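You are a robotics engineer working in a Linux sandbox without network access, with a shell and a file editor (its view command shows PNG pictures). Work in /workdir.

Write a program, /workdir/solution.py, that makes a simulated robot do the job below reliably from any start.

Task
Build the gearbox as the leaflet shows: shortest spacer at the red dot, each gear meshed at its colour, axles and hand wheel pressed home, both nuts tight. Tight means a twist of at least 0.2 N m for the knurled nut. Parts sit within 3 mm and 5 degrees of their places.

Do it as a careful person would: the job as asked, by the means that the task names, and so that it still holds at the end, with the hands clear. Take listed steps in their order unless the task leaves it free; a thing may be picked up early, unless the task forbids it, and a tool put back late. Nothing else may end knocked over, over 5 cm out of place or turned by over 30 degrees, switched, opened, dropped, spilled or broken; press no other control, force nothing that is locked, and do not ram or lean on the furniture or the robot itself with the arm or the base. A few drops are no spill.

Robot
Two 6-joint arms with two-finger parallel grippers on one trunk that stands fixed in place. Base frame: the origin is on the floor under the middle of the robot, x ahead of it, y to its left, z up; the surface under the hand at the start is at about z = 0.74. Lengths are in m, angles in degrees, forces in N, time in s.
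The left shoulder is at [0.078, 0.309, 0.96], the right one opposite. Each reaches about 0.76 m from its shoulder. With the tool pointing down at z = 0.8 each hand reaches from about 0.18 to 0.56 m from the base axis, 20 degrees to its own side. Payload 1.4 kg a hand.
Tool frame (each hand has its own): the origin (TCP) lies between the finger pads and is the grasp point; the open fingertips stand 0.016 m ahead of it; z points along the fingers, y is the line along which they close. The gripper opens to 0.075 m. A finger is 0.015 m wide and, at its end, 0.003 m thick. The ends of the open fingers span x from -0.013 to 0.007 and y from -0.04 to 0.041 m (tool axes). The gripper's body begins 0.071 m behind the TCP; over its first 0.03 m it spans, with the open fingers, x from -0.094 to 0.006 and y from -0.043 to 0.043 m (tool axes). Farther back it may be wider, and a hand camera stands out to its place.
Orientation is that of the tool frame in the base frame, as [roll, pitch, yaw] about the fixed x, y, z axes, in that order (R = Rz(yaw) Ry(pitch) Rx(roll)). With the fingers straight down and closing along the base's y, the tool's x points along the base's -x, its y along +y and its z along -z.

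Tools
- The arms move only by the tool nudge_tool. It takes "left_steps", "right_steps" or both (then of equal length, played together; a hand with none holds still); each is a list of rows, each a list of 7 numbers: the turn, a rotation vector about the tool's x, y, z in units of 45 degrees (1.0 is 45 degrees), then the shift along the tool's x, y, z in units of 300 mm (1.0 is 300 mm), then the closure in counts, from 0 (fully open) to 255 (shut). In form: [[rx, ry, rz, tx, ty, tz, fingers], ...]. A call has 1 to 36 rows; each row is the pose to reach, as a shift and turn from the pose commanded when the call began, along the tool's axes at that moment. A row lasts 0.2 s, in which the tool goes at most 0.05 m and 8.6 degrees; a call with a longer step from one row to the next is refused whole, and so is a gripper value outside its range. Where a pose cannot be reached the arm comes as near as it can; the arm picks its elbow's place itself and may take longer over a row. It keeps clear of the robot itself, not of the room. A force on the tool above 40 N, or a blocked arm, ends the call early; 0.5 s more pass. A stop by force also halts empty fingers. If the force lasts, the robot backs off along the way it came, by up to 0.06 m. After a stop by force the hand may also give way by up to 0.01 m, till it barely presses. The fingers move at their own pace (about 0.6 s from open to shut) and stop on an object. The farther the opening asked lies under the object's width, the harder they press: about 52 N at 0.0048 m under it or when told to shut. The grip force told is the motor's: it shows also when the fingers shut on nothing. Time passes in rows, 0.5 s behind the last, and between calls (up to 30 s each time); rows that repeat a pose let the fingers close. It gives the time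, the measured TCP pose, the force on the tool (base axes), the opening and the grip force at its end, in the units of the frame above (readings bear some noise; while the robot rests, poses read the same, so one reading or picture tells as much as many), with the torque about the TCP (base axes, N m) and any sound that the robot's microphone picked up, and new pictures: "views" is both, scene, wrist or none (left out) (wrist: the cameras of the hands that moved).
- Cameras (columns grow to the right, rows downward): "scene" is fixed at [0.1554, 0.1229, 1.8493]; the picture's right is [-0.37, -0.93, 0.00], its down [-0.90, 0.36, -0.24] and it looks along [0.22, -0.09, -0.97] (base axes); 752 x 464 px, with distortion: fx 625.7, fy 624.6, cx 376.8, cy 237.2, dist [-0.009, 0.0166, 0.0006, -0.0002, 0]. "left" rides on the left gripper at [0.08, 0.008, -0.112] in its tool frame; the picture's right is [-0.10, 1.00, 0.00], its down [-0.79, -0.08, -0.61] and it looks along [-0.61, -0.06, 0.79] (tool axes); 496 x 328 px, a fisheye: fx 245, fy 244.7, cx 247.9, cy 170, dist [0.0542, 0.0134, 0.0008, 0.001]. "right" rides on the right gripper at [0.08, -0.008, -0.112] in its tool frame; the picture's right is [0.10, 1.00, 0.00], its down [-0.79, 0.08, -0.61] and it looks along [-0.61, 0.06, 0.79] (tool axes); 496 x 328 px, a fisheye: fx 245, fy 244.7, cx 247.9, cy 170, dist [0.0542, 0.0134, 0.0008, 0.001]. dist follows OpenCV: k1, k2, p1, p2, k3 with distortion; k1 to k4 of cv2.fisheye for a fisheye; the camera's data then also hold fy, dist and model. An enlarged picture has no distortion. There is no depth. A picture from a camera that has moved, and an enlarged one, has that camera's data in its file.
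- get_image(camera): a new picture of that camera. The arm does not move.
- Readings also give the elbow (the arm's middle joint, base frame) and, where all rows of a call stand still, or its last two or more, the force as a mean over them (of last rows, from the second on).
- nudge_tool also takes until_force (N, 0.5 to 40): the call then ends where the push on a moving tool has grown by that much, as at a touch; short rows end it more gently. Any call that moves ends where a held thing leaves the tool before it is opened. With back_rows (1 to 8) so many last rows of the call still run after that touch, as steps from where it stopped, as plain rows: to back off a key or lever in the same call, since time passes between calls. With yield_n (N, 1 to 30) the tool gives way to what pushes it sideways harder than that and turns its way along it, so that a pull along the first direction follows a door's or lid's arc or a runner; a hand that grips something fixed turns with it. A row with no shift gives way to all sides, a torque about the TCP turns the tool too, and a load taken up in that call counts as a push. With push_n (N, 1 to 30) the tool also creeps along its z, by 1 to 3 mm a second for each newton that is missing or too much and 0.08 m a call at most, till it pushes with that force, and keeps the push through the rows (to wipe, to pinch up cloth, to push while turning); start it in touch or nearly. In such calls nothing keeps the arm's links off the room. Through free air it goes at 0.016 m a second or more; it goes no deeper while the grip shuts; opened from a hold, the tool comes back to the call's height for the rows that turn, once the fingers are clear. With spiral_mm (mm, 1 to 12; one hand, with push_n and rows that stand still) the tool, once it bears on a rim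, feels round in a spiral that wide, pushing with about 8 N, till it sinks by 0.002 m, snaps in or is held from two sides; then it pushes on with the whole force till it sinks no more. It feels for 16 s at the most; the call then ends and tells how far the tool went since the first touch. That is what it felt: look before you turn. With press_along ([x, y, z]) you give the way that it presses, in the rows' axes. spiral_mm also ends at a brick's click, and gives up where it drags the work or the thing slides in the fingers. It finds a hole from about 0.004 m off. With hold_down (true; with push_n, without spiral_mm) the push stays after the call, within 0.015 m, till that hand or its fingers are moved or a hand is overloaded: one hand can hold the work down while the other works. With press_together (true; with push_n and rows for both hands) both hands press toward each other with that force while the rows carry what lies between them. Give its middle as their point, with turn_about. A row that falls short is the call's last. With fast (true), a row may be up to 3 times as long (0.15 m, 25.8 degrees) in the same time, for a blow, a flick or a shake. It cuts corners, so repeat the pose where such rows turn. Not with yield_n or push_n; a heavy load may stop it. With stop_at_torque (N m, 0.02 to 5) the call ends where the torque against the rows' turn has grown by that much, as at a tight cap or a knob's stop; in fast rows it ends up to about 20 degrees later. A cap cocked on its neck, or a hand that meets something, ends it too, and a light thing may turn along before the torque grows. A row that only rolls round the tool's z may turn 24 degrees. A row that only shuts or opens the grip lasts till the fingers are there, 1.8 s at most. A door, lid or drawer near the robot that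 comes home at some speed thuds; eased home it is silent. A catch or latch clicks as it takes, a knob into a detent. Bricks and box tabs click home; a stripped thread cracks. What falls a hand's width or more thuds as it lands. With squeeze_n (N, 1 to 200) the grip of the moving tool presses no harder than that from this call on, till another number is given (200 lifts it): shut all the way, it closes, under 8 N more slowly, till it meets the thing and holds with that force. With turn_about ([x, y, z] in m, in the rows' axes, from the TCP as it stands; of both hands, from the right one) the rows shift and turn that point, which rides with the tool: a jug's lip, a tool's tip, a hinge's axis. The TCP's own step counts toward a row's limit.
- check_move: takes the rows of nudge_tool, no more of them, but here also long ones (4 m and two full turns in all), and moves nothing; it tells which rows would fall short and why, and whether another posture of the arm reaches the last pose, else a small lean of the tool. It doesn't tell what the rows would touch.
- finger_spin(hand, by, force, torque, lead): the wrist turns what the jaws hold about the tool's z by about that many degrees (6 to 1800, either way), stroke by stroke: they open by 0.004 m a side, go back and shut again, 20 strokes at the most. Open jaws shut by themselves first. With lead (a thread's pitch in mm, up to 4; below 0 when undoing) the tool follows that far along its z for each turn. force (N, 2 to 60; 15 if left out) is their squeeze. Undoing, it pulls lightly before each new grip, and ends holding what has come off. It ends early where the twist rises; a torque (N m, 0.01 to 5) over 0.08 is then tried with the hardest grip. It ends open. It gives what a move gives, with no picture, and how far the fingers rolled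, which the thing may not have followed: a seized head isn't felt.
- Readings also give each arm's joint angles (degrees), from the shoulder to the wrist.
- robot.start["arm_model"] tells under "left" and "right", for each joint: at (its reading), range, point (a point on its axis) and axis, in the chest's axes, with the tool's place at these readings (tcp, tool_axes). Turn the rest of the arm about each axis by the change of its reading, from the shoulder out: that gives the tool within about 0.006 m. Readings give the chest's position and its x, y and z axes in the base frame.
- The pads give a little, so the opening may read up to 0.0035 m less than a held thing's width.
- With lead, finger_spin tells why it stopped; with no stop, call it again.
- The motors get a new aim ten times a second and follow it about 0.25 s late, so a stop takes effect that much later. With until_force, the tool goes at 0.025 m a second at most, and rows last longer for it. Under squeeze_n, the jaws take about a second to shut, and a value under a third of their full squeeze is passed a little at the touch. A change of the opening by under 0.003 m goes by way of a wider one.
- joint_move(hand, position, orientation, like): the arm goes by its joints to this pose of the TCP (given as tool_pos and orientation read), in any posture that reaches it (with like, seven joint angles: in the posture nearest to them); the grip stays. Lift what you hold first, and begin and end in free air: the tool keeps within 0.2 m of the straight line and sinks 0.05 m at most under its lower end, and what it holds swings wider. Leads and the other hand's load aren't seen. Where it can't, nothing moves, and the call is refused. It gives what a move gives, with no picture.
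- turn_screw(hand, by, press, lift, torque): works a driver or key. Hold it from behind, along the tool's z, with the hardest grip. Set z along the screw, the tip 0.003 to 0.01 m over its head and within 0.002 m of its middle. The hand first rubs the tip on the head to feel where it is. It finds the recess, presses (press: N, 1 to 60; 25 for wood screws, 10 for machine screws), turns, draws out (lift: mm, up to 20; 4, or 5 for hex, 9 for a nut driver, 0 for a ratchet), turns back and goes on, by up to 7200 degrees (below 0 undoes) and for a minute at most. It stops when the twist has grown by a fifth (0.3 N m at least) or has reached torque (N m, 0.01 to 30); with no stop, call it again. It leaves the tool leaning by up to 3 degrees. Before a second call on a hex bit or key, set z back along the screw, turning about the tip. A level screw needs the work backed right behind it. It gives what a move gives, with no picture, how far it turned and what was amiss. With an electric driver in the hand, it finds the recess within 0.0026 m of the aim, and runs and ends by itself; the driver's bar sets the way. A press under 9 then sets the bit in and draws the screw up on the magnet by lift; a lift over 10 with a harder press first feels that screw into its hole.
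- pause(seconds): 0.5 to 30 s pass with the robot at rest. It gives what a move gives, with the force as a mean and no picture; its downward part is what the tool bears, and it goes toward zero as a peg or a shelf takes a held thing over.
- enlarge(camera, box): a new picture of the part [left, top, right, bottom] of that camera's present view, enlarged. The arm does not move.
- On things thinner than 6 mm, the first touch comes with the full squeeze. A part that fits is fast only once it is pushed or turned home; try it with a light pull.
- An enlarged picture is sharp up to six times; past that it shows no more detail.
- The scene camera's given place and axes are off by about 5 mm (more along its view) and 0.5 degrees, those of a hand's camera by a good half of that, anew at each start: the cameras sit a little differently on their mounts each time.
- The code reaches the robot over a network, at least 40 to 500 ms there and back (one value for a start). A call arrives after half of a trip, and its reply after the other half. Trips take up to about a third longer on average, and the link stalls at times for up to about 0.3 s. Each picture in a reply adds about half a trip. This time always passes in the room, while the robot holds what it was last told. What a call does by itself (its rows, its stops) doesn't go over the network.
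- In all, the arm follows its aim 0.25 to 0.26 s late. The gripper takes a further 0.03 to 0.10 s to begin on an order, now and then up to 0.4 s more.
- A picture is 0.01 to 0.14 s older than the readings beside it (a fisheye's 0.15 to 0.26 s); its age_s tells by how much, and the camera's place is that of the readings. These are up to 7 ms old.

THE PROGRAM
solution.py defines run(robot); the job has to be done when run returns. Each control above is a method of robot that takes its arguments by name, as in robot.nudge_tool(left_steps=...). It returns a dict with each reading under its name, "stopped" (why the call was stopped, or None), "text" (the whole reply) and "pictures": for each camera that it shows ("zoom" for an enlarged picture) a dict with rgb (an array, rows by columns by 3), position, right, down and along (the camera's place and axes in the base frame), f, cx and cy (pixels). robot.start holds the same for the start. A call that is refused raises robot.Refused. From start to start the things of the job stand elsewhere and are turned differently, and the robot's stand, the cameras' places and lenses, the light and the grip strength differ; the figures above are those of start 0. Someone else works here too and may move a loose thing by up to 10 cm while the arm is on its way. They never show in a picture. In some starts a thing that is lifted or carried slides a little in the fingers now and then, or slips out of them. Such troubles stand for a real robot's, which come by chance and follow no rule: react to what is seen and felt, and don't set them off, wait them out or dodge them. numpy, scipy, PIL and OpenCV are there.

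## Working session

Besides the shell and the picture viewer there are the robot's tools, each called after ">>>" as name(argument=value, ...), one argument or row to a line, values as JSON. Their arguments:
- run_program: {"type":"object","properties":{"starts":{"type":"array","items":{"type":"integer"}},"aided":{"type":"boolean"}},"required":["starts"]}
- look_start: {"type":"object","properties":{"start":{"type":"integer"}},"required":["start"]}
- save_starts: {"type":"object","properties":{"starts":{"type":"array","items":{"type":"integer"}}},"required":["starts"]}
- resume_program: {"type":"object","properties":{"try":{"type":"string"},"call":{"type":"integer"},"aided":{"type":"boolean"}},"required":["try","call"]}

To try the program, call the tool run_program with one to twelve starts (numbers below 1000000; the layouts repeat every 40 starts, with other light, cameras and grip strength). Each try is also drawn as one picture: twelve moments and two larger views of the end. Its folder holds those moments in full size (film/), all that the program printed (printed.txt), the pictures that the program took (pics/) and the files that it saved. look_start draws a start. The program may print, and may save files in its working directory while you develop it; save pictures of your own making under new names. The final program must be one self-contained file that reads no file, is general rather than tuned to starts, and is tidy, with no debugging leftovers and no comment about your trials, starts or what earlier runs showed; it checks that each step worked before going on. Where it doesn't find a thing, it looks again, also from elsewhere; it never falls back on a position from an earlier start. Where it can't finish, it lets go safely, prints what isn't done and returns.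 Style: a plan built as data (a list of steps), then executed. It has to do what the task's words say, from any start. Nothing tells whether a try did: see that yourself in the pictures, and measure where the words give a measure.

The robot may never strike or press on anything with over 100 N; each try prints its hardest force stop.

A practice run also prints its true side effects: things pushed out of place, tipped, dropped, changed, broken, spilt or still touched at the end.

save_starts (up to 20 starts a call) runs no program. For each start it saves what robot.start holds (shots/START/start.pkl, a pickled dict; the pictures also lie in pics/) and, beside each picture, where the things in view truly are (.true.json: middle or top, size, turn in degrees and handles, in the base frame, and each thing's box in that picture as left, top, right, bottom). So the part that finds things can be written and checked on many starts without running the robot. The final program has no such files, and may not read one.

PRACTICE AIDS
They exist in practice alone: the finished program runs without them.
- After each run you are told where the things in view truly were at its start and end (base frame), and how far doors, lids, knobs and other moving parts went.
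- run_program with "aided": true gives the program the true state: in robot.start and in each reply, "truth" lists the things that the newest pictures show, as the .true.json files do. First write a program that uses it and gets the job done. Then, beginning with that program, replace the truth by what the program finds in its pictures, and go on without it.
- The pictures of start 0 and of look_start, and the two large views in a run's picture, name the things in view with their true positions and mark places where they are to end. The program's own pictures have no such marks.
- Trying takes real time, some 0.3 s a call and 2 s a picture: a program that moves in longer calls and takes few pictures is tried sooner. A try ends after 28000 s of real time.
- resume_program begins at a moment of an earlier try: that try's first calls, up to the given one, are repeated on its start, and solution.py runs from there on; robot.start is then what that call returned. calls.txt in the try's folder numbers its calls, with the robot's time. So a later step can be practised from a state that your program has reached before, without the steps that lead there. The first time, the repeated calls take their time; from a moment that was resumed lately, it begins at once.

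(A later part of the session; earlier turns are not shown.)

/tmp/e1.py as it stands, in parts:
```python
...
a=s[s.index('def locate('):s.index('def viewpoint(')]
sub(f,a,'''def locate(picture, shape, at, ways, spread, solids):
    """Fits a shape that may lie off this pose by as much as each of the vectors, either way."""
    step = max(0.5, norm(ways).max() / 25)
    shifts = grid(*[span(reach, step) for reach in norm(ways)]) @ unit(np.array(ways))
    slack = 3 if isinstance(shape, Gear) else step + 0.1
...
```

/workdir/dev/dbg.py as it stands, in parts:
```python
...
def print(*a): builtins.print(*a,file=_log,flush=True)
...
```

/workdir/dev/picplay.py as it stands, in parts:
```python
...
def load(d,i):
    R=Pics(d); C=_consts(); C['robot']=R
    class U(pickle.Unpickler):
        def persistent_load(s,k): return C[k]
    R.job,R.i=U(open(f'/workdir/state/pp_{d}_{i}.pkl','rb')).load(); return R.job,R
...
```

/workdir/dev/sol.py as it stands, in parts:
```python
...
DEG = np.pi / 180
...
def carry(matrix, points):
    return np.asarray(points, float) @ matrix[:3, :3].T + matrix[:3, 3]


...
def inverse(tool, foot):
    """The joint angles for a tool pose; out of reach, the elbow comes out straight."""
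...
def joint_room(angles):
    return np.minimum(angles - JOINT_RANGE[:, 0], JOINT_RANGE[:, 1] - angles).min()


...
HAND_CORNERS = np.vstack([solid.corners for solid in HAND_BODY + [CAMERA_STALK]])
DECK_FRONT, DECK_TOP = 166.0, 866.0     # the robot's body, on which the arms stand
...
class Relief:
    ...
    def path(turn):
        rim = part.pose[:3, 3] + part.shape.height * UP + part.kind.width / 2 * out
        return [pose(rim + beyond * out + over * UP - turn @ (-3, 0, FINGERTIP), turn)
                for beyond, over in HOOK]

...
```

>>> run_program(
  starts=[24,25,27],
  aided=true,
)

```text
start 24: the program ran to its end; ended at 38 s after 304 calls; force stops 0; side effects: none; picture: runs/036_start24/film.png
truly, at the start (base frame, m): gearbox base middle [0.28, -0.011, 0.792], turned -104.0 degrees; shortest spacer middle [0.384, 0.223, 0.75], turned 90.0 degrees; red gearbox gear middle [0.296, -0.287, 0.755], turned -90.0 degrees; short spacer middle [0.419, 0.388, 0.756], turned 137.0 degrees; blue gearbox gear middle [0.487, -0.464, 0.751], turned 104.0 degrees; long spacer middle [0.315, 0.144, 0.758], turned -165.0 degrees; green gearbox gear middle [0.296, -0.207, 0.755], turned -90.0 degrees; longest spacer middle [0.35, 0.281, 0.768], turned 170.0 degrees; orange gearbox gear middle [0.371, -0.282, 0.761], turned -90.0 degrees; gearbox pillar middle [0.224, -0.298, 0.771], turned -56.0 degrees; gearbox pillar middle [0.648, -0.345, 0.771], turned 109.0 degrees; gearbox bridge middle [0.299, 0.295, 0.759], turned -92.0 degrees; steel axle middle [0.457, 0.369, 0.788], turned -92.0 degrees; steel axle middle [0.455, 0.314, 0.788], turned -92.0 degrees; steel axle middle [0.453, 0.259, 0.788], turned -92.0 degrees; steel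 axle middle [0.45, 0.204, 0.788], turned -92.0 degrees
truly, at the end (base frame, m): gearbox base middle [0.28, -0.011, 0.792], turned -104.0 degrees; shortest spacer middle [0.384, 0.223, 0.75], turned 90.0 degrees; red gearbox gear middle [0.296, -0.287, 0.755], turned -90.0 degrees; short spacer middle [0.419, 0.388, 0.756], turned 137.0 degrees; blue gearbox gear middle [0.487, -0.464, 0.751], turned 104.0 degrees; long spacer middle [0.315, 0.144, 0.758], turned -165.0 degrees; green gearbox gear middle [0.296, -0.207, 0.755], turned -90.0 degrees; longest spacer middle [0.35, 0.281, 0.768], turned 170.0 degrees; orange gearbox gear middle [0.371, -0.282, 0.761], turned -90.0 degrees; gearbox pillar middle [0.224, -0.298, 0.771], turned -56.0 degrees; gearbox pillar middle [0.648, -0.345, 0.771], turned 109.0 degrees; gearbox bridge middle [0.299, 0.295, 0.759], turned -92.0 degrees; steel axle middle [0.457, 0.369, 0.788], turned -92.0 degrees; steel axle middle [0.455, 0.314, 0.788], turned -92.0 degrees; steel axle middle [0.453, 0.259, 0.788], turned -92.0 degrees; steel axle middle [0.45, 0.204, 0.788], turned -92.0 degrees
[-26. 791.  53.  30.] left hand would fall short: row 10, 11, 12, 13, 14, 15, 16, 17, 18, 19, 20, 21, 22, 23, 24, 25, 26, 27, 28, 29, 30, 31, 32, 33, 34 (row 10: the arm would meet the robot's body; short by 0.01 m and 0.0 degrees; no clear posture reaches the last pose from here)
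[-31. 973.  38.  53.] left hand would fall short: row 29, 30, 31, 32, 33, 34 (row 29: joint 4 at its end (1 is at the shoulder); short by 0.009 m and 0.0 degrees; no clear posture reaches the last pose from here; it does with the tool turned by [-4.0, 30.0, 0.0] degrees about the base axes)
[ 23. 981. -65.  35.] left hand would fall short: row 30, 31, 32, 33, 34 (row 30: joint 4 at its end (1 is at the shoulder); short by 0.009 m and 0.0 degrees; no clear posture reaches the last pose from here)

start 25: the program ran to its end; ended at 58 s after 308 calls; force stops 0; side effects: none; picture: runs/036_start25/film.png
truly, at the start (base frame, m): gearbox base middle [0.379, -0.005, 0.792], turned 52.0 degrees; shortest spacer middle [0.325, 0.272, 0.75], turned -159.0 degrees; red gearbox gear middle [0.296, -0.287, 0.755], turned -90.0 degrees; short spacer middle [0.31, 0.392, 0.756], turned -180.0 degrees; blue gearbox gear middle [0.417, -0.372, 0.755], turned 140.0 degrees; long spacer middle [0.399, 0.224, 0.762], turned -174.0 degrees; green gearbox gear middle [0.296, -0.207, 0.755], turned -90.0 degrees; longest spacer middle [0.406, 0.35, 0.768], turned 96.0 degrees; orange gearbox gear middle [0.371, -0.282, 0.761], turned -90.0 degrees; gearbox pillar middle [0.647, -0.348, 0.771], turned -14.0 degrees; gearbox pillar middle [0.385, -0.484, 0.771], turned 57.0 degrees; gearbox bridge middle [0.285, 0.275, 0.759], turned -82.0 degrees; steel axle middle [0.427, 0.376, 0.788], turned -82.0 degrees; steel axle middle [0.435, 0.322, 0.788], turned -82.0 degrees; steel axle middle [0.443, 0.267, 0.788], turned -82.0 degrees; steel axle middle [0.451, 0.213, 0.788], turned -82.0 degrees
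truly, at the end (base frame, m): gearbox base middle [0.379, -0.005, 0.792], turned 52.0 degrees; shortest spacer middle [0.325, 0.272, 0.75], turned -159.0 degrees; red gearbox gear middle [0.296, -0.287, 0.755], turned -90.0 degrees; short spacer middle [0.31, 0.392, 0.756], turned -180.0 degrees; blue gearbox gear middle [0.417, -0.372, 0.755], turned 140.0 degrees; long spacer middle [0.399, 0.224, 0.762], turned -174.0 degrees; green gearbox gear middle [0.296, -0.207, 0.755], turned -90.0 degrees; longest spacer middle [0.406, 0.35, 0.768], turned 96.0 degrees; orange gearbox gear middle [0.371, -0.282, 0.761], turned -90.0 degrees; gearbox pillar middle [0.647, -0.348, 0.771], turned -14.0 degrees; gearbox pillar middle [0.385, -0.484, 0.771], turned 57.0 degrees; gearbox bridge middle [0.285, 0.275, 0.759], turned -82.0 degrees; steel axle middle [0.427, 0.376, 0.788], turned -82.0 degrees; steel axle middle [0.435, 0.322, 0.788], turned -82.0 degrees; steel axle middle [0.443, 0.267, 0.788], turned -82.0 degrees; steel axle middle [0.451, 0.213, 0.788], turned -82.0 degrees
[-44. 797.   7.  -3.] right hand would fall short: row 19, 20, 21, 22, 23, 24, 25, 26, 27, 28, 29, 30, 31, 32, 33, 34 (row 19: the arm would meet the robot's body; short by 0.004 m and 0.0 degrees; no clear posture reaches the last pose from here)
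[  37. 1011.  -61.   41.] right hand would fall short: row 25, 26, 27, 28, 29, 30, 31, 32, 33, 34 (row 25: joint 4 at its end (1 is at the shoulder); short by 0.008 m and 0.0 degrees; no clear posture reaches the last pose from here; it does with the tool turned by [-21.0, -9.0, -20.0] degrees about the base axes)
[-41. 880. -53. -13.] right hand would fall short: row 31, 32, 33, 34 (row 31: the arm would meet the robot's body; short by 0.008 m and 0.0 degrees; no clear posture reaches the last pose from here)

start 27: the program ran to its end; ended at 120 s after 303 calls; force stops 0; side effects: none; picture: runs/036_start27/film.png
truly, at the start (base frame, m): gearbox base middle [0.535, -0.027, 0.792], turned 15.0 degrees; red gearbox gear middle [0.446, -0.287, 0.755], turned -90.0 degrees; short spacer middle [0.534, 0.397, 0.756], turned -50.0 degrees; blue gearbox gear middle [0.507, -0.504, 0.751], turned -16.0 degrees; long spacer middle [0.512, 0.188, 0.762], turned -53.0 degrees; green gearbox gear middle [0.446, -0.207, 0.755], turned -90.0 degrees; longest spacer middle [0.479, 0.341, 0.768], turned -83.0 degrees; orange gearbox gear middle [0.521, -0.282, 0.761], turned -90.0 degrees; gearbox pillar middle [0.717, -0.297, 0.771], turned -24.0 degrees; gearbox pillar middle [0.416, -0.132, 0.771], turned -71.0 degrees; gearbox bridge middle [0.419, 0.289, 0.759], turned -88.0 degrees; steel axle middle [0.571, 0.374, 0.788], turned -88.0 degrees; steel axle middle [0.573, 0.319, 0.788], turned -88.0 degrees; steel axle middle [0.575, 0.264, 0.788], turned -88.0 degrees; steel axle middle [0.577, 0.209, 0.788], turned -88.0 degrees; knurled nut middle [0.526, -0.202, 0.75], turned -90.0 degrees
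truly, at the end (base frame, m): gearbox base middle [0.535, -0.027, 0.792], turned 15.0 degrees; red gearbox gear middle [0.446, -0.287, 0.755], turned -90.0 degrees; short spacer middle [0.534, 0.397, 0.756], turned -50.0 degrees; blue gearbox gear middle [0.507, -0.504, 0.751], turned -16.0 degrees; long spacer middle [0.512, 0.188, 0.762], turned -53.0 degrees; green gearbox gear middle [0.446, -0.207, 0.755], turned -90.0 degrees; longest spacer middle [0.479, 0.341, 0.768], turned -83.0 degrees; orange gearbox gear middle [0.521, -0.282, 0.761], turned -90.0 degrees; gearbox pillar middle [0.717, -0.297, 0.771], turned -24.0 degrees; gearbox pillar middle [0.416, -0.132, 0.771], turned -71.0 degrees; gearbox bridge middle [0.419, 0.289, 0.759], turned -88.0 degrees; steel axle middle [0.571, 0.374, 0.788], turned -88.0 degrees; steel axle middle [0.573, 0.319, 0.788], turned -88.0 degrees; steel axle middle [0.575, 0.264, 0.788], turned -88.0 degrees; steel axle middle [0.577, 0.209, 0.788], turned -88.0 degrees; knurled nut middle [0.526, -0.202, 0.75], turned -90.0 degrees
[-27. 781. -51.  -9.] left hand would fall short: row 21, 22, 23, 24, 25, 26, 27, 28, 29, 30, 31, 32, 33, 34 (row 21: the arm would meet the robot's body; short by 0.006 m and 0.0 degrees; no clear posture reaches the last pose from here)
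[ 33. 963. -70.  35.] left hand would fall short: row 30, 31, 32, 33, 34 (row 30: joint 4 at its end (1 is at the shoulder); short by 0.004 m and 0.0 degrees; no clear posture reaches the last pose from here)
[-34. 903.  74.  30.] left hand would fall short: row 28, 29, 30, 31, 32, 33, 34 (row 28: the arm would meet the robot's body; short by 0.01 m and 0.0 degrees; no clear posture reaches the last pose from here)
```

```bash
cd /workdir; export OMP_NUM_THREADS=1; cat > dev/selfc.py <<'E'
import sys; sys.path.insert(0,'/workdir/dev')
from sol import *
import pickle,glob,re,collections
np.set_printoptions(precision=0,suppress=True,linewidth=200)
D=[]
for f in glob.glob('/workdir/runs/036_*/self.pkl'):
    for name,foot,par,tools,t in pickle.load(open(f,'rb')):
        m=re.search(r'\(row (\d+): ([^;]*); short by ([\d.]+)',t)
        D.append((name,foot,np.array(par),tools,int(m[1])-1 if m else 99,m[2] if m else t[:40],1000*float(m[3]) if m else 0))
if __name__=='__main__':
    print(collections.Counter(d[5] for d in D))
    rows=[]
    for name,foot,par,tools,i,why,short in D:
        if i<1 or i==99: continue
        t=tools[i-1]; a=inverse(t,foot); x,_,z=carry(t,HAND_CORNERS).T
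        t2=tools[i]; x2,_,z2=carry(t2,HAND_CORNERS).T
        ok2=joint_room(inverse(t2,foot))>0 and ((x2>DECK_FRONT)|(z2>DECK_TOP)).all()
        if ok2:
            def rz(p): q=carry(t2,p)-foot; return np.array([np.hypot(*q[:2])+short,q[2]])
            rows.append((why[-12:],par,330-7.5*i+short,rz((80,0,-112)),rz((0,0,0)),rz((-44,0,-166)),a[1:4]/DEG,carry(t2,(80,0,-112))[[0,2]]))
    print(len(rows))
    for r in sorted(rows,key=lambda r:r[3][1])[::3]: print(*r)
E
python3 dev/selfc.py
```

```text
Counter({"the arm would meet the robot's body": 766, 'joint 4 at its end (1 is at the shoulder)': 77, 'every row is in reach': 42, 'joint 6 at its end (1 is at the shoulder)': 18, 'joint 3 at its end (1 is at the shoulder)': 2, 'joint 4, 6 at its end (1 is at the shoulder)': 1})
563
robot's body [-36. 775. -68.  51.] 203.0 [ 200. -137.] [ 203. -144.] [191.  -6.] [ 16.  62. -68.] [251. 782.]
robot's body [-60. 796. -54.  50.] 312.5 [ 257. -113.] [ 312. -123.] [266.  17.] [ 17.  52. -90.] [269. 806.]
robot's body [-47. 774. -96.  33.] 253.5 [296. -94.] [ 254. -145.] [265.  18.] [ 22.  42. -53.] [331. 825.]
robot's body [-43. 807. -78.  45.] 214.0 [229. -90.] [ 214. -113.] [214.  36.] [ 10.  53. -53.] [283. 829.]
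robot's body [-34. 826. -53.  48.] 205.0 [168. -78.] [205. -94.] [168.  50.] [-10.  69. -69.] [216. 841.]
robot's body [-24. 815. -72.  39.] 178.5 [188. -68.] [ 178. -104.] [171.  52.] [ -5.  63. -55.] [231. 852.]
robot's body [-56. 793. -73.  26.] 308.0 [297. -61.] [ 308. -126.] [300.  42.] [ 20.  37. -62.] [304. 858.]
robot's body [-60. 797. -88.  26.] 326.5 [344. -56.] [ 327. -122.] [327.  46.] [ 26.  26. -51.] [324. 863.]
robot's body [-45. 825. -41.  35.] 232.0 [160. -49.] [232. -94.] [191.  67.] [-11.  65. -78.] [210. 871.]
robot's body [ 19. 843.  74.  41.] 161.5 [180. -44.] [162. -76.] [159.  78.] [-11.  61. -41.] [216. 875.]
robot's body [-50. 836. -76.  37.] 231.0 [237. -41.] [231. -83.] [224.  76.] [  2.  50. -50.] [281. 878.]
robot's body [-47. 772. -46.   2.] 254.5 [206. -38.] [ 254. -148.] [283.  20.] [ 22.  41. -65.] [232. 881.]
robot's body [  7. 759.  61.  -9.] 162.5 [144. -37.] [ 162. -160.] [205.  -3.] [ 17.  59. -69.] [193. 882.]
robot's body [ -6. 760. -78. -10.] 169.0 [167. -34.] [ 169. -159.] [198.  -4.] [ 16.  61. -71.] [218. 885.]
robot's body [ 21. 805.  98.  19.] 185.0 [229. -33.] [ 185. -114.] [187.  57.] [ -2.  59. -53.] [282. 886.]
robot's body [ 29. 789. -80.   9.] 186.0 [194. -31.] [ 186. -130.] [190.  41.] [  1.  62. -65.] [157. 888.]
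robot's body [  9. 821.  68.  25.] 169.0 [167. -31.] [169. -98.] [160.  71.] [-14.  65. -57.] [196. 888.]
robot's body [-33. 839. -56.  33.] 185.0 [157. -30.] [185. -80.] [161.  83.] [-19.  65. -57.] [209. 889.]
robot's body [ 10. 798.  80.  12.] 170.0 [183. -28.] [ 170. -121.] [172.  50.] [ -6.  65. -62.] [222. 891.]
robot's body [ -8. 795. -38.   9.] 162.5 [106. -26.] [ 162. -124.] [176.  47.] [ -5.  66. -68.] [149. 893.]
robot's body [ 35. 810. -71.  17.] 191.5 [189. -25.] [ 192. -109.] [190.  63.] [ -5.  60. -60.] [127. 894.]
robot's body [ 12. 823. -64.  23.] 165.5 [158. -24.] [166. -96.] [157.  74.] [-18.  66. -56.] [142. 895.]
robot's body [-54. 846. -24.  33.] 258.0 [151. -23.] [258. -73.] [210.  90.] [-11.  60. -79.] [184. 896.]
robot's body [ -3. 836.   3.  28.] 189.0 [ 67. -22.] [189. -83.] [150.  84.] [-29.  72. -71.] [117. 897.]
robot's body [ 37. 855.  83.  36.] 185.0 [215. -20.] [185. -64.] [188.  96.] [ -7.  53. -37.] [270. 899.]
robot's body [-63. 778.  20.  -8.] 319.0 [259. -20.] [ 319. -142.] [381.  17.] [ 41.  10. -43.] [156. 899.]
robot's body [-42. 819.  63.  18.] 191.5 [173. -19.] [ 192. -100.] [187.  71.] [ -8.  60. -60.] [ 96. 900.]
robot's body [ -6. 888. -54.  49.] 132.5 [125. -18.] [132. -31.] [110. 111.] [-31.  64. -23.] [118. 901.]
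robot's body [-20. 870.   2.  41.] 205.0 [ 71. -16.] [205. -49.] [130. 106.] [-44.  74. -70.] [116. 903.]
robot's body [-27. 781. -51.  -9.] 186.0 [155. -15.] [ 186. -138.] [236.  19.] [ 16.  50. -60.] [208. 904.]
robot's body [ 48. 838.   5.  24.] 193.5 [ 76. -12.] [193. -81.] [166.  88.] [-22.  67. -69.] [114. 907.]
robot's body [-15. 786.  21.  -8.] 135.5 [ 80. -11.] [ 136. -133.] [200.  25.] [  9.  59. -60.] [120. 908.]
robot's body [ 50. 826.  -1.  17.] 185.0 [76. -9.] [185. -93.] [179.  78.] [-14.  64. -66.] [104. 910.]
robot's body [-65. 779.  61. -18.] 260.0 [243.  -9.] [ 260. -140.] [317.   3.] [ 33.  28. -48.] [127. 910.]
robot's body [-32. 822.  24.  14.] 164.5 [82. -8.] [165. -97.] [167.  75.] [-16.  66. -62.] [ 90. 911.]
robot's body [-44. 898. -58.  49.] 140.0 [136.  -7.] [140. -21.] [122. 122.] [-28.  60. -22.] [185. 912.]
robot's body [ 35. 832.  34.  18.] 192.5 [120.  -6.] [192. -87.] [184.  84.] [-14.  61. -63.] [175. 913.]
robot's body [-18. 820. -72.  12.] 169.0 [169.  -6.] [169. -99.] [172.  72.] [-11.  62. -56.] [217. 913.]
robot's body [-44. 797.   7.  -3.] 199.0 [126.  -6.] [ 199. -122.] [251.  42.] [ 14.  46. -57.] [142. 914.]
robot's body [ 49. 861. -52.  32.] 172.0 [140.  -5.] [172. -58.] [147. 106.] [-28.  64. -49.] [ 40. 914.]
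robot's body [-37. 808.  -0.   4.] 185.0 [98. -5.] [ 185. -111.] [218.  57.] [  3.  55. -61.] [134. 914.]
robot's body [-47. 869.  93.  35.] 194.5 [241.  -4.] [194. -50.] [207. 111.] [ -4.  46. -29.] [ 97. 915.]
robot's body [-22. 840.  91.  21.] 166.5 [206.  -3.] [166. -79.] [168.  92.] [-14.  59. -42.] [165. 916.]
robot's body [-35. 832.  41.  17.] 151.5 [102.  -2.] [152. -87.] [148.  85.] [-25.  68. -56.] [ 69. 917.]
robot's body [-56. 841. -27.  20.] 271.5 [178.   0.] [272. -78.] [258.  93.] [  1.  47. -65.] [193. 919.]
robot's body [ 33. 788. -58. -22.] 151.5 [138.   3.] [ 152. -131.] [224.   6.] [ 20.  51. -53.] [151. 922.]
robot's body [  0. 846. -40.  20.] 144.0 [97.  4.] [144. -74.] [132.  97.] [-33.  68. -50.] [108. 923.]
robot's body [  1. 822.  44.   6.] 150.5 [108.   6.] [150. -97.] [170.  73.] [-13.  63. -55.] [138. 925.]
robot's body [ -4. 835.  70.  13.] 156.0 [157.   7.] [156. -84.] [158.  88.] [-18.  63. -50.] [168. 926.]
robot's body [  9. 853. -29.  21.] 131.5 [66.  8.] [132. -66.] [115. 104.] [-39.  69. -48.] [ 78. 928.]
robot's body [-36. 887. -83.  37.] 132.5 [176.  10.] [132. -32.] [140. 127.] [-21.  55. -20.] [226. 929.]
robot's body [-53. 823.  26.   3.] 229.0 [156.  11.] [229. -97.] [260.  72.] [  9.  43. -55.] [118. 930.]
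robot's body [-52. 853. -58.  20.] 241.5 [207.  11.] [242. -66.] [233. 105.] [ -4.  48. -54.] [243. 930.]
robot's body [ 15. 805. -54. -13.] 144.0 [121.  12.] [ 144. -114.] [202.  38.] [  6.  57. -53.] [149. 932.]
robot's body [-53. 808.   6. -10.] 242.5 [183.  13.] [ 242. -111.] [314.  45.] [ 25.  29. -44.] [160. 932.]
robot's body [ 20. 801. -88. -19.] 169.0 [172.  14.] [ 169. -118.] [197.  24.] [ 10.  58. -58.] [201. 933.]
robot's body [  4. 808. -89. -11.] 164.5 [173.  14.] [ 164. -111.] [183.  43.] [  0.  62. -57.] [212. 933.]
robot's body [-60. 856.  44.  20.] 250.0 [187.  14.] [250. -63.] [238. 108.] [ -5.  48. -57.] [ 69. 933.]
robot's body [-15. 867. -57.  26.] 150.5 [136.  15.] [150. -52.] [136. 117.] [-31.  63. -41.] [162. 934.]
robot's body [-29. 868. -69.  26.] 167.5 [170.  15.] [168. -51.] [159. 118.] [-23.  58. -40.] [214. 935.]
robot's body [-63. 839. -94.  10.] 327.5 [349.  17.] [328. -80.] [327.  91.] [ 20.  23. -43.] [296. 936.]
robot's body [-17. 866. -15.  24.] 187.0 [79. 17.] [187. -53.] [161. 116.] [-28.  62. -57.] [131. 936.]
robot's body [ 28. 846. -60.  14.] 154.0 [137.  17.] [154. -73.] [156.  99.] [-21.  62. -48.] [104. 936.]
robot's body [-13. 819.  65.  -4.] 155.0 [141.  18.] [ 155. -100.] [186.  63.] [ -4.  59. -53.] [162. 937.]
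robot's body [-23. 915.  -2.  45.] 227.5 [92. 18.] [228.  -4.] [141. 144.] [-44.  66. -66.] [137. 937.]
robot's body [  1. 810.  90. -14.] 170.0 [178.  19.] [ 170. -109.] [189.  42.] [  3.  60. -56.] [226. 938.]
robot's body [-16. 908. -12.  41.] 214.0 [87. 20.] [214. -12.] [140. 142.] [-41.  64. -63.] [143. 939.]
robot's body [-54. 806.   8. -22.] 243.0 [212.  20.] [ 243. -114.] [346.  23.] [ 38.  15. -30.] [179. 940.]
robot's body [ 45. 819.  88.  -8.] 221.5 [228.  22.] [ 222. -100.] [234.  58.] [  7.  49. -54.] [257. 941.]
robot's body [ 40. 872. -83.  24.] 172.0 [198.  23.] [172. -47.] [171. 122.] [-18.  54. -35.] [102. 942.]
robot's body [ 14. 814. -42. -17.] 138.5 [110.  25.] [ 138. -105.] [214.  41.] [  9.  53. -47.] [145. 944.]
robot's body [-67. 881. -72.  27.] 145.5 [159.  26.] [146. -38.] [139. 130.] [-27.  58. -32.] [208. 945.]
robot's body [-11. 831. -71.  -2.] 159.0 [153.  27.] [159. -88.] [182.  77.] [ -9.  59. -49.] [196. 946.]
robot's body [-31. 829. -23.  -4.] 173.0 [111.  27.] [173. -90.] [225.  72.] [  3.  50. -49.] [159. 946.]
robot's body [ 24. 811.  -5. -25.] 143.0 [118.  28.] [ 143. -108.] [253.  24.] [ 22.  41. -39.] [159. 947.]
robot's body [-10. 885.  -6.  28.] 211.5 [90. 28.] [212. -34.] [174. 134.] [-28.  59. -59.] [141. 947.]
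robot's body [-30. 835.  14.  -1.] 166.5 [92. 29.] [166. -84.] [211.  81.] [ -3.  53. -49.] [121. 948.]
robot's body [ -4. 935.  36.  49.] 137.5 [92. 30.] [138.  16.] [ 85. 158.] [-51.  59. -19.] [ 71. 949.]
robot's body [-46. 914. -68.  40.] 142.0 [157.  30.] [142.  -5.] [134. 151.] [-28.  53. -18.] [207. 949.]
robot's body [-28. 893.  77.  30.] 135.5 [165.  31.] [136. -26.] [133. 140.] [-29.  56. -23.] [ 89. 950.]
robot's body [ 38. 881. -97.  24.] 132.5 [190.  32.] [132. -38.] [139. 132.] [-24.  56. -23.] [101. 951.]
robot's body [-10. 907.  16.  35.] 218.0 [101.  33.] [218. -12.] [162. 149.] [-34.  59. -58.] [138. 952.]
robot's body [-45. 941.  52.  49.] 137.5 [127.  34.] [138.  22.] [113. 163.] [-35.  53.  -9.] [ 13. 953.]
robot's body [ 31. 904. -28.  33.] 140.0 [69. 34.] [140. -15.] [ 95. 148.] [-52.  63. -37.] [ 47. 953.]
robot's body [-51. 824.  60. -16.] 192.5 [174.  35.] [192. -95.] [250.  52.] [ 14.  43. -45.] [133. 954.]
robot's body [ 49. 891.   9.  27.] 215.0 [97. 36.] [215. -28.] [180. 140.] [-25.  56. -57.] [133. 955.]
robot's body [ 43. 858.  35.   9.] 192.5 [126.  37.] [193. -61.] [207. 110.] [ -9.  51. -49.] [176. 956.]
robot's body [-27. 830.  19. -12.] 140.0 [91. 37.] [140. -89.] [216.  63.] [  6.  50. -43.] [126. 956.]
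robot's body [ 15. 825.  60. -20.] 161.5 [146.  38.] [162. -94.] [226.  47.] [ 12.  48. -44.] [202. 957.]
robot's body [ 33. 873. -63.  16.] 150.5 [142.  39.] [150. -46.] [149. 125.] [-27.  59. -39.] [ 85. 958.]
robot's body [-68. 898. -40.  28.] 127.0 [90. 41.] [127. -21.] [101. 147.] [-47.  62. -32.] [142. 960.]
robot's body [-45. 884.   1.  20.] 206.0 [93. 43.] [206. -35.] [191. 136.] [-21.  54. -52.] [117. 962.]
robot's body [-17. 896. -73.  25.] 137.5 [158.  44.] [138. -24.] [132. 146.] [-32.  56. -26.] [182. 963.]
robot's body [  8. 876. -18.  15.] 163.5 [72. 46.] [164. -43.] [164. 129.] [-25.  57. -46.] [112. 965.]
robot's body [-39. 854. -83.  -0.] 196.5 [204.  47.] [196. -65.] [207. 101.] [ -7.  51. -44.] [248. 966.]
robot's body [-57. 939.  53.  43.] 133.5 [124.  48.] [133.  20.] [108. 172.] [-38.  53. -14.] [ -6. 967.]
robot's body [ 21. 843.   7. -10.] 145.0 [87. 49.] [145. -76.] [217.  80.] [  1.  49. -41.] [134. 968.]
robot's body [-59. 852.   4.  -3.] 273.0 [200.  49.] [273. -67.] [326.  96.] [ 20.  21. -38.] [158. 969.]
robot's body [ 31. 847. -82.  -8.] 165.5 [169.  50.] [166. -72.] [188.  86.] [ -8.  56. -44.] [154. 970.]
robot's body [-25. 897. -29.  22.] 135.5 [69. 52.] [136. -22.] [118. 148.] [-42.  60. -36.] [107. 971.]
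robot's body [ -8. 838. -78. -21.] 161.5 [158.  53.] [162. -81.] [208.  58.] [  6.  52. -43.] [214. 972.]
robot's body [ 12. 902. -22.  24.] 160.0 [69. 54.] [160. -17.] [136. 153.] [-39.  58. -41.] [ 90. 973.]
robot's body [ 18. 931.   7.  36.] 221.5 [93. 54.] [221.  12.] [159. 172.] [-35.  55. -56.] [148. 974.]
robot's body [ 28. 888. -68.  15.] 136.5 [141.  56.] [136. -31.] [136. 141.] [-32.  57. -31.] [ 91. 975.]
robot's body [  0. 872. -68.   6.] 144.0 [141.  56.] [144. -47.] [156. 123.] [-24.  57. -37.] [161. 975.]
robot's body [  4. 943.  29.  41.] 175.0 [91. 56.] [175.  23.] [116. 178.] [-48.  56. -38.] [113. 975.]
robot's body [-31. 851. -98. -10.] 187.0 [204.  56.] [187. -68.] [192.  87.] [ -7.  55. -45.] [251. 976.]
robot's body [ 46. 909.  77.  25.] 136.5 [164.  57.] [136. -10.] [133. 159.] [-32.  53. -21.] [215. 976.]
robot's body [ 42. 899. -90.  20.] 133.5 [177.  58.] [134. -20.] [135. 151.] [-29.  54. -22.] [ 78. 977.]
robot's body [-37. 954. -51.  44.] 125.0 [115.  59.] [125.  34.] [ 98. 184.] [-40.  50.  -8.] [150. 978.]
robot's body [ 20. 900.  57.  19.] 134.5 [122.  61.] [134. -19.] [128. 152.] [-36.  56. -30.] [154. 980.]
robot's body [-13. 892. -25.  14.] 138.0 [63. 62.] [138. -27.] [140. 145.] [-32.  57. -38.] [109. 981.]
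robot's body [  0. 915.  10.  25.] 202.0 [87. 63.] [202.  -4.] [172. 165.] [-29.  52. -47.] [137. 982.]
robot's body [  2. 886.  54.   9.] 124.0 [105.  64.] [124. -33.] [134. 138.] [-31.  58. -33.] [125. 983.]
robot's body [-35. 923.  94.  28.] 123.5 [183.  66.] [123.   4.] [132. 171.] [-29.  49.  -9.] [ 90. 985.]
robot's body [ 42. 963.  28.  45.] 172.0 [86. 68.] [172.  44.] [105. 193.] [-50.  53. -35.] [137. 987.]
robot's body [-10. 909. -65.  19.] 136.5 [138.  70.] [136. -10.] [132. 161.] [-35.  54. -26.] [156. 989.]
robot's body [ -6. 883.   2.   4.] 169.0 [82. 70.] [169. -36.] [202. 132.] [-12.  47. -39.] [137. 989.]
robot's body [ 35. 915.  -6.  21.] 192.5 [79. 71.] [192.  -4.] [173. 166.] [-27.  50. -44.] [113. 990.]
robot's body [-35. 933.  92.  30.] 118.5 [178.  72.] [119.  14.] [128. 180.] [-29.  47.  -6.] [ 86. 991.]
robot's body [ -6. 859.  77. -21.] 148.5 [145.  73.] [148. -60.] [197.  80.] [ -1.  52. -37.] [190. 992.]
robot's body [ 21. 960.  34.  40.] 106.5 [85. 75.] [106.  41.] [ 64. 196.] [-54.  51.  -7.] [ 75. 994.]
robot's body [-41. 927.  55.  24.] 127.0 [118.  77.] [127.   7.] [114. 177.] [-40.  52. -22.] [ 35. 996.]
robot's body [ 44. 909.  81.  15.] 134.5 [160.  78.] [134. -10.] [135. 161.] [-32.  52. -23.] [213. 997.]
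robot's body [-71. 957. -16.  37.] 166.5 [56. 80.] [167.  38.] [106. 197.] [-51.  53. -36.] [104. 999.]
robot's body [ 24. 887. -36.  -0.] 90.5 [58. 80.] [ 91. -32.] [130. 133.] [-31.  58. -27.] [ 58. 999.]
robot's body [ -6. 912.  22.  15.] 159.0 [74. 81.] [159.  -7.] [159. 165.] [-29.  51. -35.] [ 107. 1000.]
robot's body [-69. 895.  14.   4.] 161.5 [79. 82.] [162. -24.] [192. 145.] [-15.  47. -36.] [  66. 1001.]
robot's body [-73. 886.  37.  -3.] 113.0 [72. 84.] [113. -33.] [159. 130.] [-21.  54. -30.] [  32. 1003.]
robot's body [ 35. 902.  84.   7.] 133.5 [156.  84.] [134. -17.] [138. 153.] [-30.  53. -25.] [ 210. 1003.]
robot's body [-40. 998.  11.  52.] 207.5 [77. 85.] [208.  79.] [107. 216.] [-53.  52. -49.] [  95. 1004.]
robot's body [-32. 877. -80. -14.] 120.5 [123.  86.] [120. -42.] [159. 109.] [-17.  57. -31.] [ 174. 1005.]
robot's body [-16. 914.  25.  13.] 144.0 [70. 87.] [144.  -5.] [149. 167.] [-32.  51. -31.] [  88. 1006.]
robot's body [ 38. 877. -13. -15.] 124.0 [79. 87.] [124. -42.] [209. 107.] [ -1.  45. -29.] [ 111. 1006.]
robot's body [ 33. 877. -80. -17.] 155.0 [153.  88.] [155. -42.] [194. 103.] [ -6.  50. -33.] [ 157. 1007.]
robot's body [-22. 878.  50. -18.] 86.5 [68. 89.] [ 86. -42.] [163. 103.] [-12.  55. -27.] [  99. 1008.]
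robot's body [-41. 961.  14.  34.] 186.0 [69. 90.] [186.  42.] [132. 204.] [-42.  49. -39.] [  81. 1009.]
robot's body [ -5. 898. -98.   1.] 133.5 [166.  90.] [134. -21.] [135. 146.] [-30.  55. -25.] [ 205. 1009.]
robot's body [-63. 919. -27.  13.] 97.0 [54. 91.] [97. -0.] [102. 171.] [-44.  55. -22.] [ 101. 1010.]
robot's body [ 20. 926. -56.  17.] 126.0 [114.  91.] [126.   7.] [123. 178.] [-37.  51. -23.] [  84. 1010.]
robot's body [-48. 896.  85.  -2.] 132.5 [148.  92.] [132. -23.] [145. 142.] [-26.  54. -27.] [  84. 1011.]
robot's body [-68. 950. -72.  28.] 122.5 [149.  92.] [122.  31.] [117. 198.] [-36.  46.  -9.] [ 197. 1011.]
robot's body [ 28. 954.  14.  30.] 177.5 [65. 92.] [178.  35.] [135. 201.] [-40.  48. -37.] [ 120. 1012.]
robot's body [ -2. 883. -29. -15.] 104.5 [66. 93.] [105. -36.] [184. 114.] [ -9.  50. -27.] [ 115. 1012.]
robot's body [-66. 892.  93.  -7.] 140.0 [158.  94.] [140. -27.] [151. 132.] [-23.  55. -29.] [  56. 1013.]
robot's body [-40. 937.  46.  21.] 111.0 [93. 94.] [111.  18.] [100. 189.] [-45.  51. -19.] [  26. 1014.]
robot's body [ 36. 964.  38.  32.] 93.5 [91. 97.] [94. 45.] [ 63. 209.] [-54.  48.  -6.] [  91. 1016.]
robot's body [ 13. 907. -66.   1.] 127.0 [122.  98.] [127. -12.] [148. 155.] [-27.  52. -25.] [ 128. 1018.]
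robot's body [ 30. 893.   8. -12.] 125.0 [70. 99.] [125. -27.] [201. 127.] [ -7.  45. -26.] [ 120. 1018.]
robot's body [ 33. 936.  10.  18.] 167.5 [ 63. 100.] [168.  17.] [160. 189.] [-31.  47. -33.] [ 112. 1019.]
robot's body [-39. 955. -79.  26.] 119.5 [155. 102.] [120.  36.] [118. 205.] [-35.  44.  -7.] [ 203. 1021.]
robot's body [-75. 918. -89.   5.] 128.0 [156. 103.] [128.  -2.] [132. 168.] [-32.  51. -20.] [ 177. 1022.]
robot's body [ 32. 898. -91. -12.] 128.0 [141. 105.] [128. -21.] [149. 132.] [-23.  55. -26.] [ 134. 1024.]
robot's body [-54. 922.  44.   6.] 104.5 [ 78. 106.] [105.   3.] [125. 173.] [-35.  51. -21.] [  28. 1025.]
robot's body [  7. 927.  82.   8.] 126.0 [149. 108.] [126.   8.] [130. 179.] [-33.  49. -18.] [ 177. 1027.]
robot's body [-60. 939. -65.  14.] 122.5 [127. 109.] [122.  19.] [124. 191.] [-37.  48. -17.] [ 177. 1028.]
robot's body [ -1. 895.  55. -23.] 88.5 [ 76. 110.] [ 88. -24.] [174. 111.] [ -9.  51. -21.] [ 125. 1029.]
robot's body [ 47. 910. -15.  -6.] 119.5 [ 58. 111.] [120. -10.] [181. 150.] [-16.  46. -24.] [  80. 1030.]
robot's body [-25. 899. -80. -19.] 123.0 [122. 111.] [123. -20.] [169. 123.] [-14.  51. -25.] [ 179. 1030.]
robot's body [ 33. 901. -86. -19.] 124.0 [127. 114.] [124. -18.] [163. 125.] [-16.  52. -24.] [ 136. 1033.]
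robot's body [ -6. 922.  92.  -2.] 127.0 [152. 117.] [127.   3.] [135. 167.] [-31.  50. -19.] [ 174. 1037.]
robot's body [-13. 924. -88.  -2.] 124.0 [144. 119.] [124.   5.] [135. 169.] [-30.  50. -19.] [ 192. 1038.]
robot's body [-68. 944.  64.  11.] 117.5 [118. 119.] [117.  25.] [123. 196.] [-36.  46. -16.] [   2. 1038.]
robot's body [  0. 939.  91.   7.] 121.5 [156. 121.] [122.  20.] [124. 190.] [-35.  47. -13.] [ 175. 1040.]
robot's body [-30. 914.  74. -15.] 119.5 [117. 124.] [120.  -5.] [166. 144.] [-18.  49. -20.] [ 123. 1043.]
robot's body [-35. 937. -25.   2.] 85.5 [ 40. 127.] [86. 18.] [120. 186.] [-35.  48. -16.] [  86. 1046.]
robot's body [  6. 918.  31. -15.] 90.5 [ 56. 127.] [90. -2.] [170. 148.] [-16.  47. -17.] [ 103. 1046.]
robot's body [-29. 955. -32.  12.] 90.5 [ 61. 130.] [90. 36.] [ 99. 208.] [-44.  46. -13.] [  83. 1049.]
robot's body [  7. 922.  85. -16.] 123.5 [129. 133.] [123.   3.] [159. 151.] [-22.  50. -18.] [ 173. 1052.]
robot's body [-39. 971. -53.  19.] 101.5 [ 98. 133.] [102.  52.] [ 95. 224.] [-43.  42. -10.] [ 139. 1052.]
robot's body [-40. 979.  47.  22.] 86.5 [ 88. 135.] [86. 60.] [ 74. 231.] [-48.  42.  -6.] [   8. 1054.]
robot's body [ 36. 967.   6.  15.] 103.5 [ 21. 135.] [104.  48.] [102. 220.] [-43.  44. -16.] [  60. 1054.]
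robot's body [-13. 950. -67.   4.] 114.0 [116. 137.] [114.  30.] [130. 199.] [-34.  45. -13.] [ 147. 1056.]
robot's body [-59. 955. -79.   6.] 114.0 [135. 139.] [114.  36.] [122. 206.] [-36.  44. -10.] [ 182. 1058.]
robot's body [ 41. 930.  92. -21.] 121.5 [128. 144.] [122.  11.] [157. 150.] [-21.  49. -15.] [ 168. 1063.]
robot's body [ 10. 979. -43.  15.] 91.5 [ 83. 147.] [92. 60.] [ 90. 232.] [-45.  41.  -7.] [  52. 1066.]
robot's body [ 45. 967.  38.   9.] 90.5 [ 68. 147.] [91. 48.] [106. 219.] [-40.  43.  -9.] [ 107. 1066.]
robot's body [-35. 954. -38.  -1.] 95.0 [ 61. 149.] [95. 35.] [135. 201.] [-30.  43. -12.] [ 111. 1068.]
robot's body [ 17. 939.  84. -19.] 116.0 [119. 152.] [116.  20.] [161. 162.] [-21.  47. -12.] [ 168. 1071.]
robot's body [-53. 963. -54.   2.] 103.5 [ 90. 153.] [104.  44.] [131. 211.] [-32.  41. -10.] [ 144. 1072.]
robot's body [-64. 949.  57. -12.] 105.5 [ 90. 156.] [106.  30.] [163. 183.] [-21.  42. -10.] [  48. 1076.]
robot's body [ 10. 988. -45.  13.] 91.5 [ 82. 160.] [92. 69.] [ 95. 241.] [-43.  38.  -5.] [  57. 1079.]
robot's body [-11. 989.  71.  12.] 104.5 [123. 162.] [104.  70.] [107. 241.] [-38.  36.  -3.] [ 105. 1081.]
robot's body [ -5. 951. -67. -25.] 105.5 [ 98. 167.] [106.  32.] [181. 164.] [-13.  41.  -8.] [ 149. 1086.]
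robot's body [ -4. 983.  52.   5.] 101.0 [ 90. 168.] [101.  64.] [121. 234.] [-36.  38.  -6.] [  89. 1088.]
robot's body [-56. 962. -87. -15.] 107.5 [116. 172.] [107.  43.] [143. 192.] [-27.  43.  -6.] [ 153. 1091.]
robot's body [-55. 979. -79.  -2.] 106.5 [121. 174.] [106.  60.] [126. 225.] [-33.  38.  -4.] [ 170. 1093.]
robot's body [ 19. 983.  78.  -4.] 107.5 [118. 182.] [108.  64.] [133. 226.] [-31.  37.  -3.] [ 161. 1101.]
```

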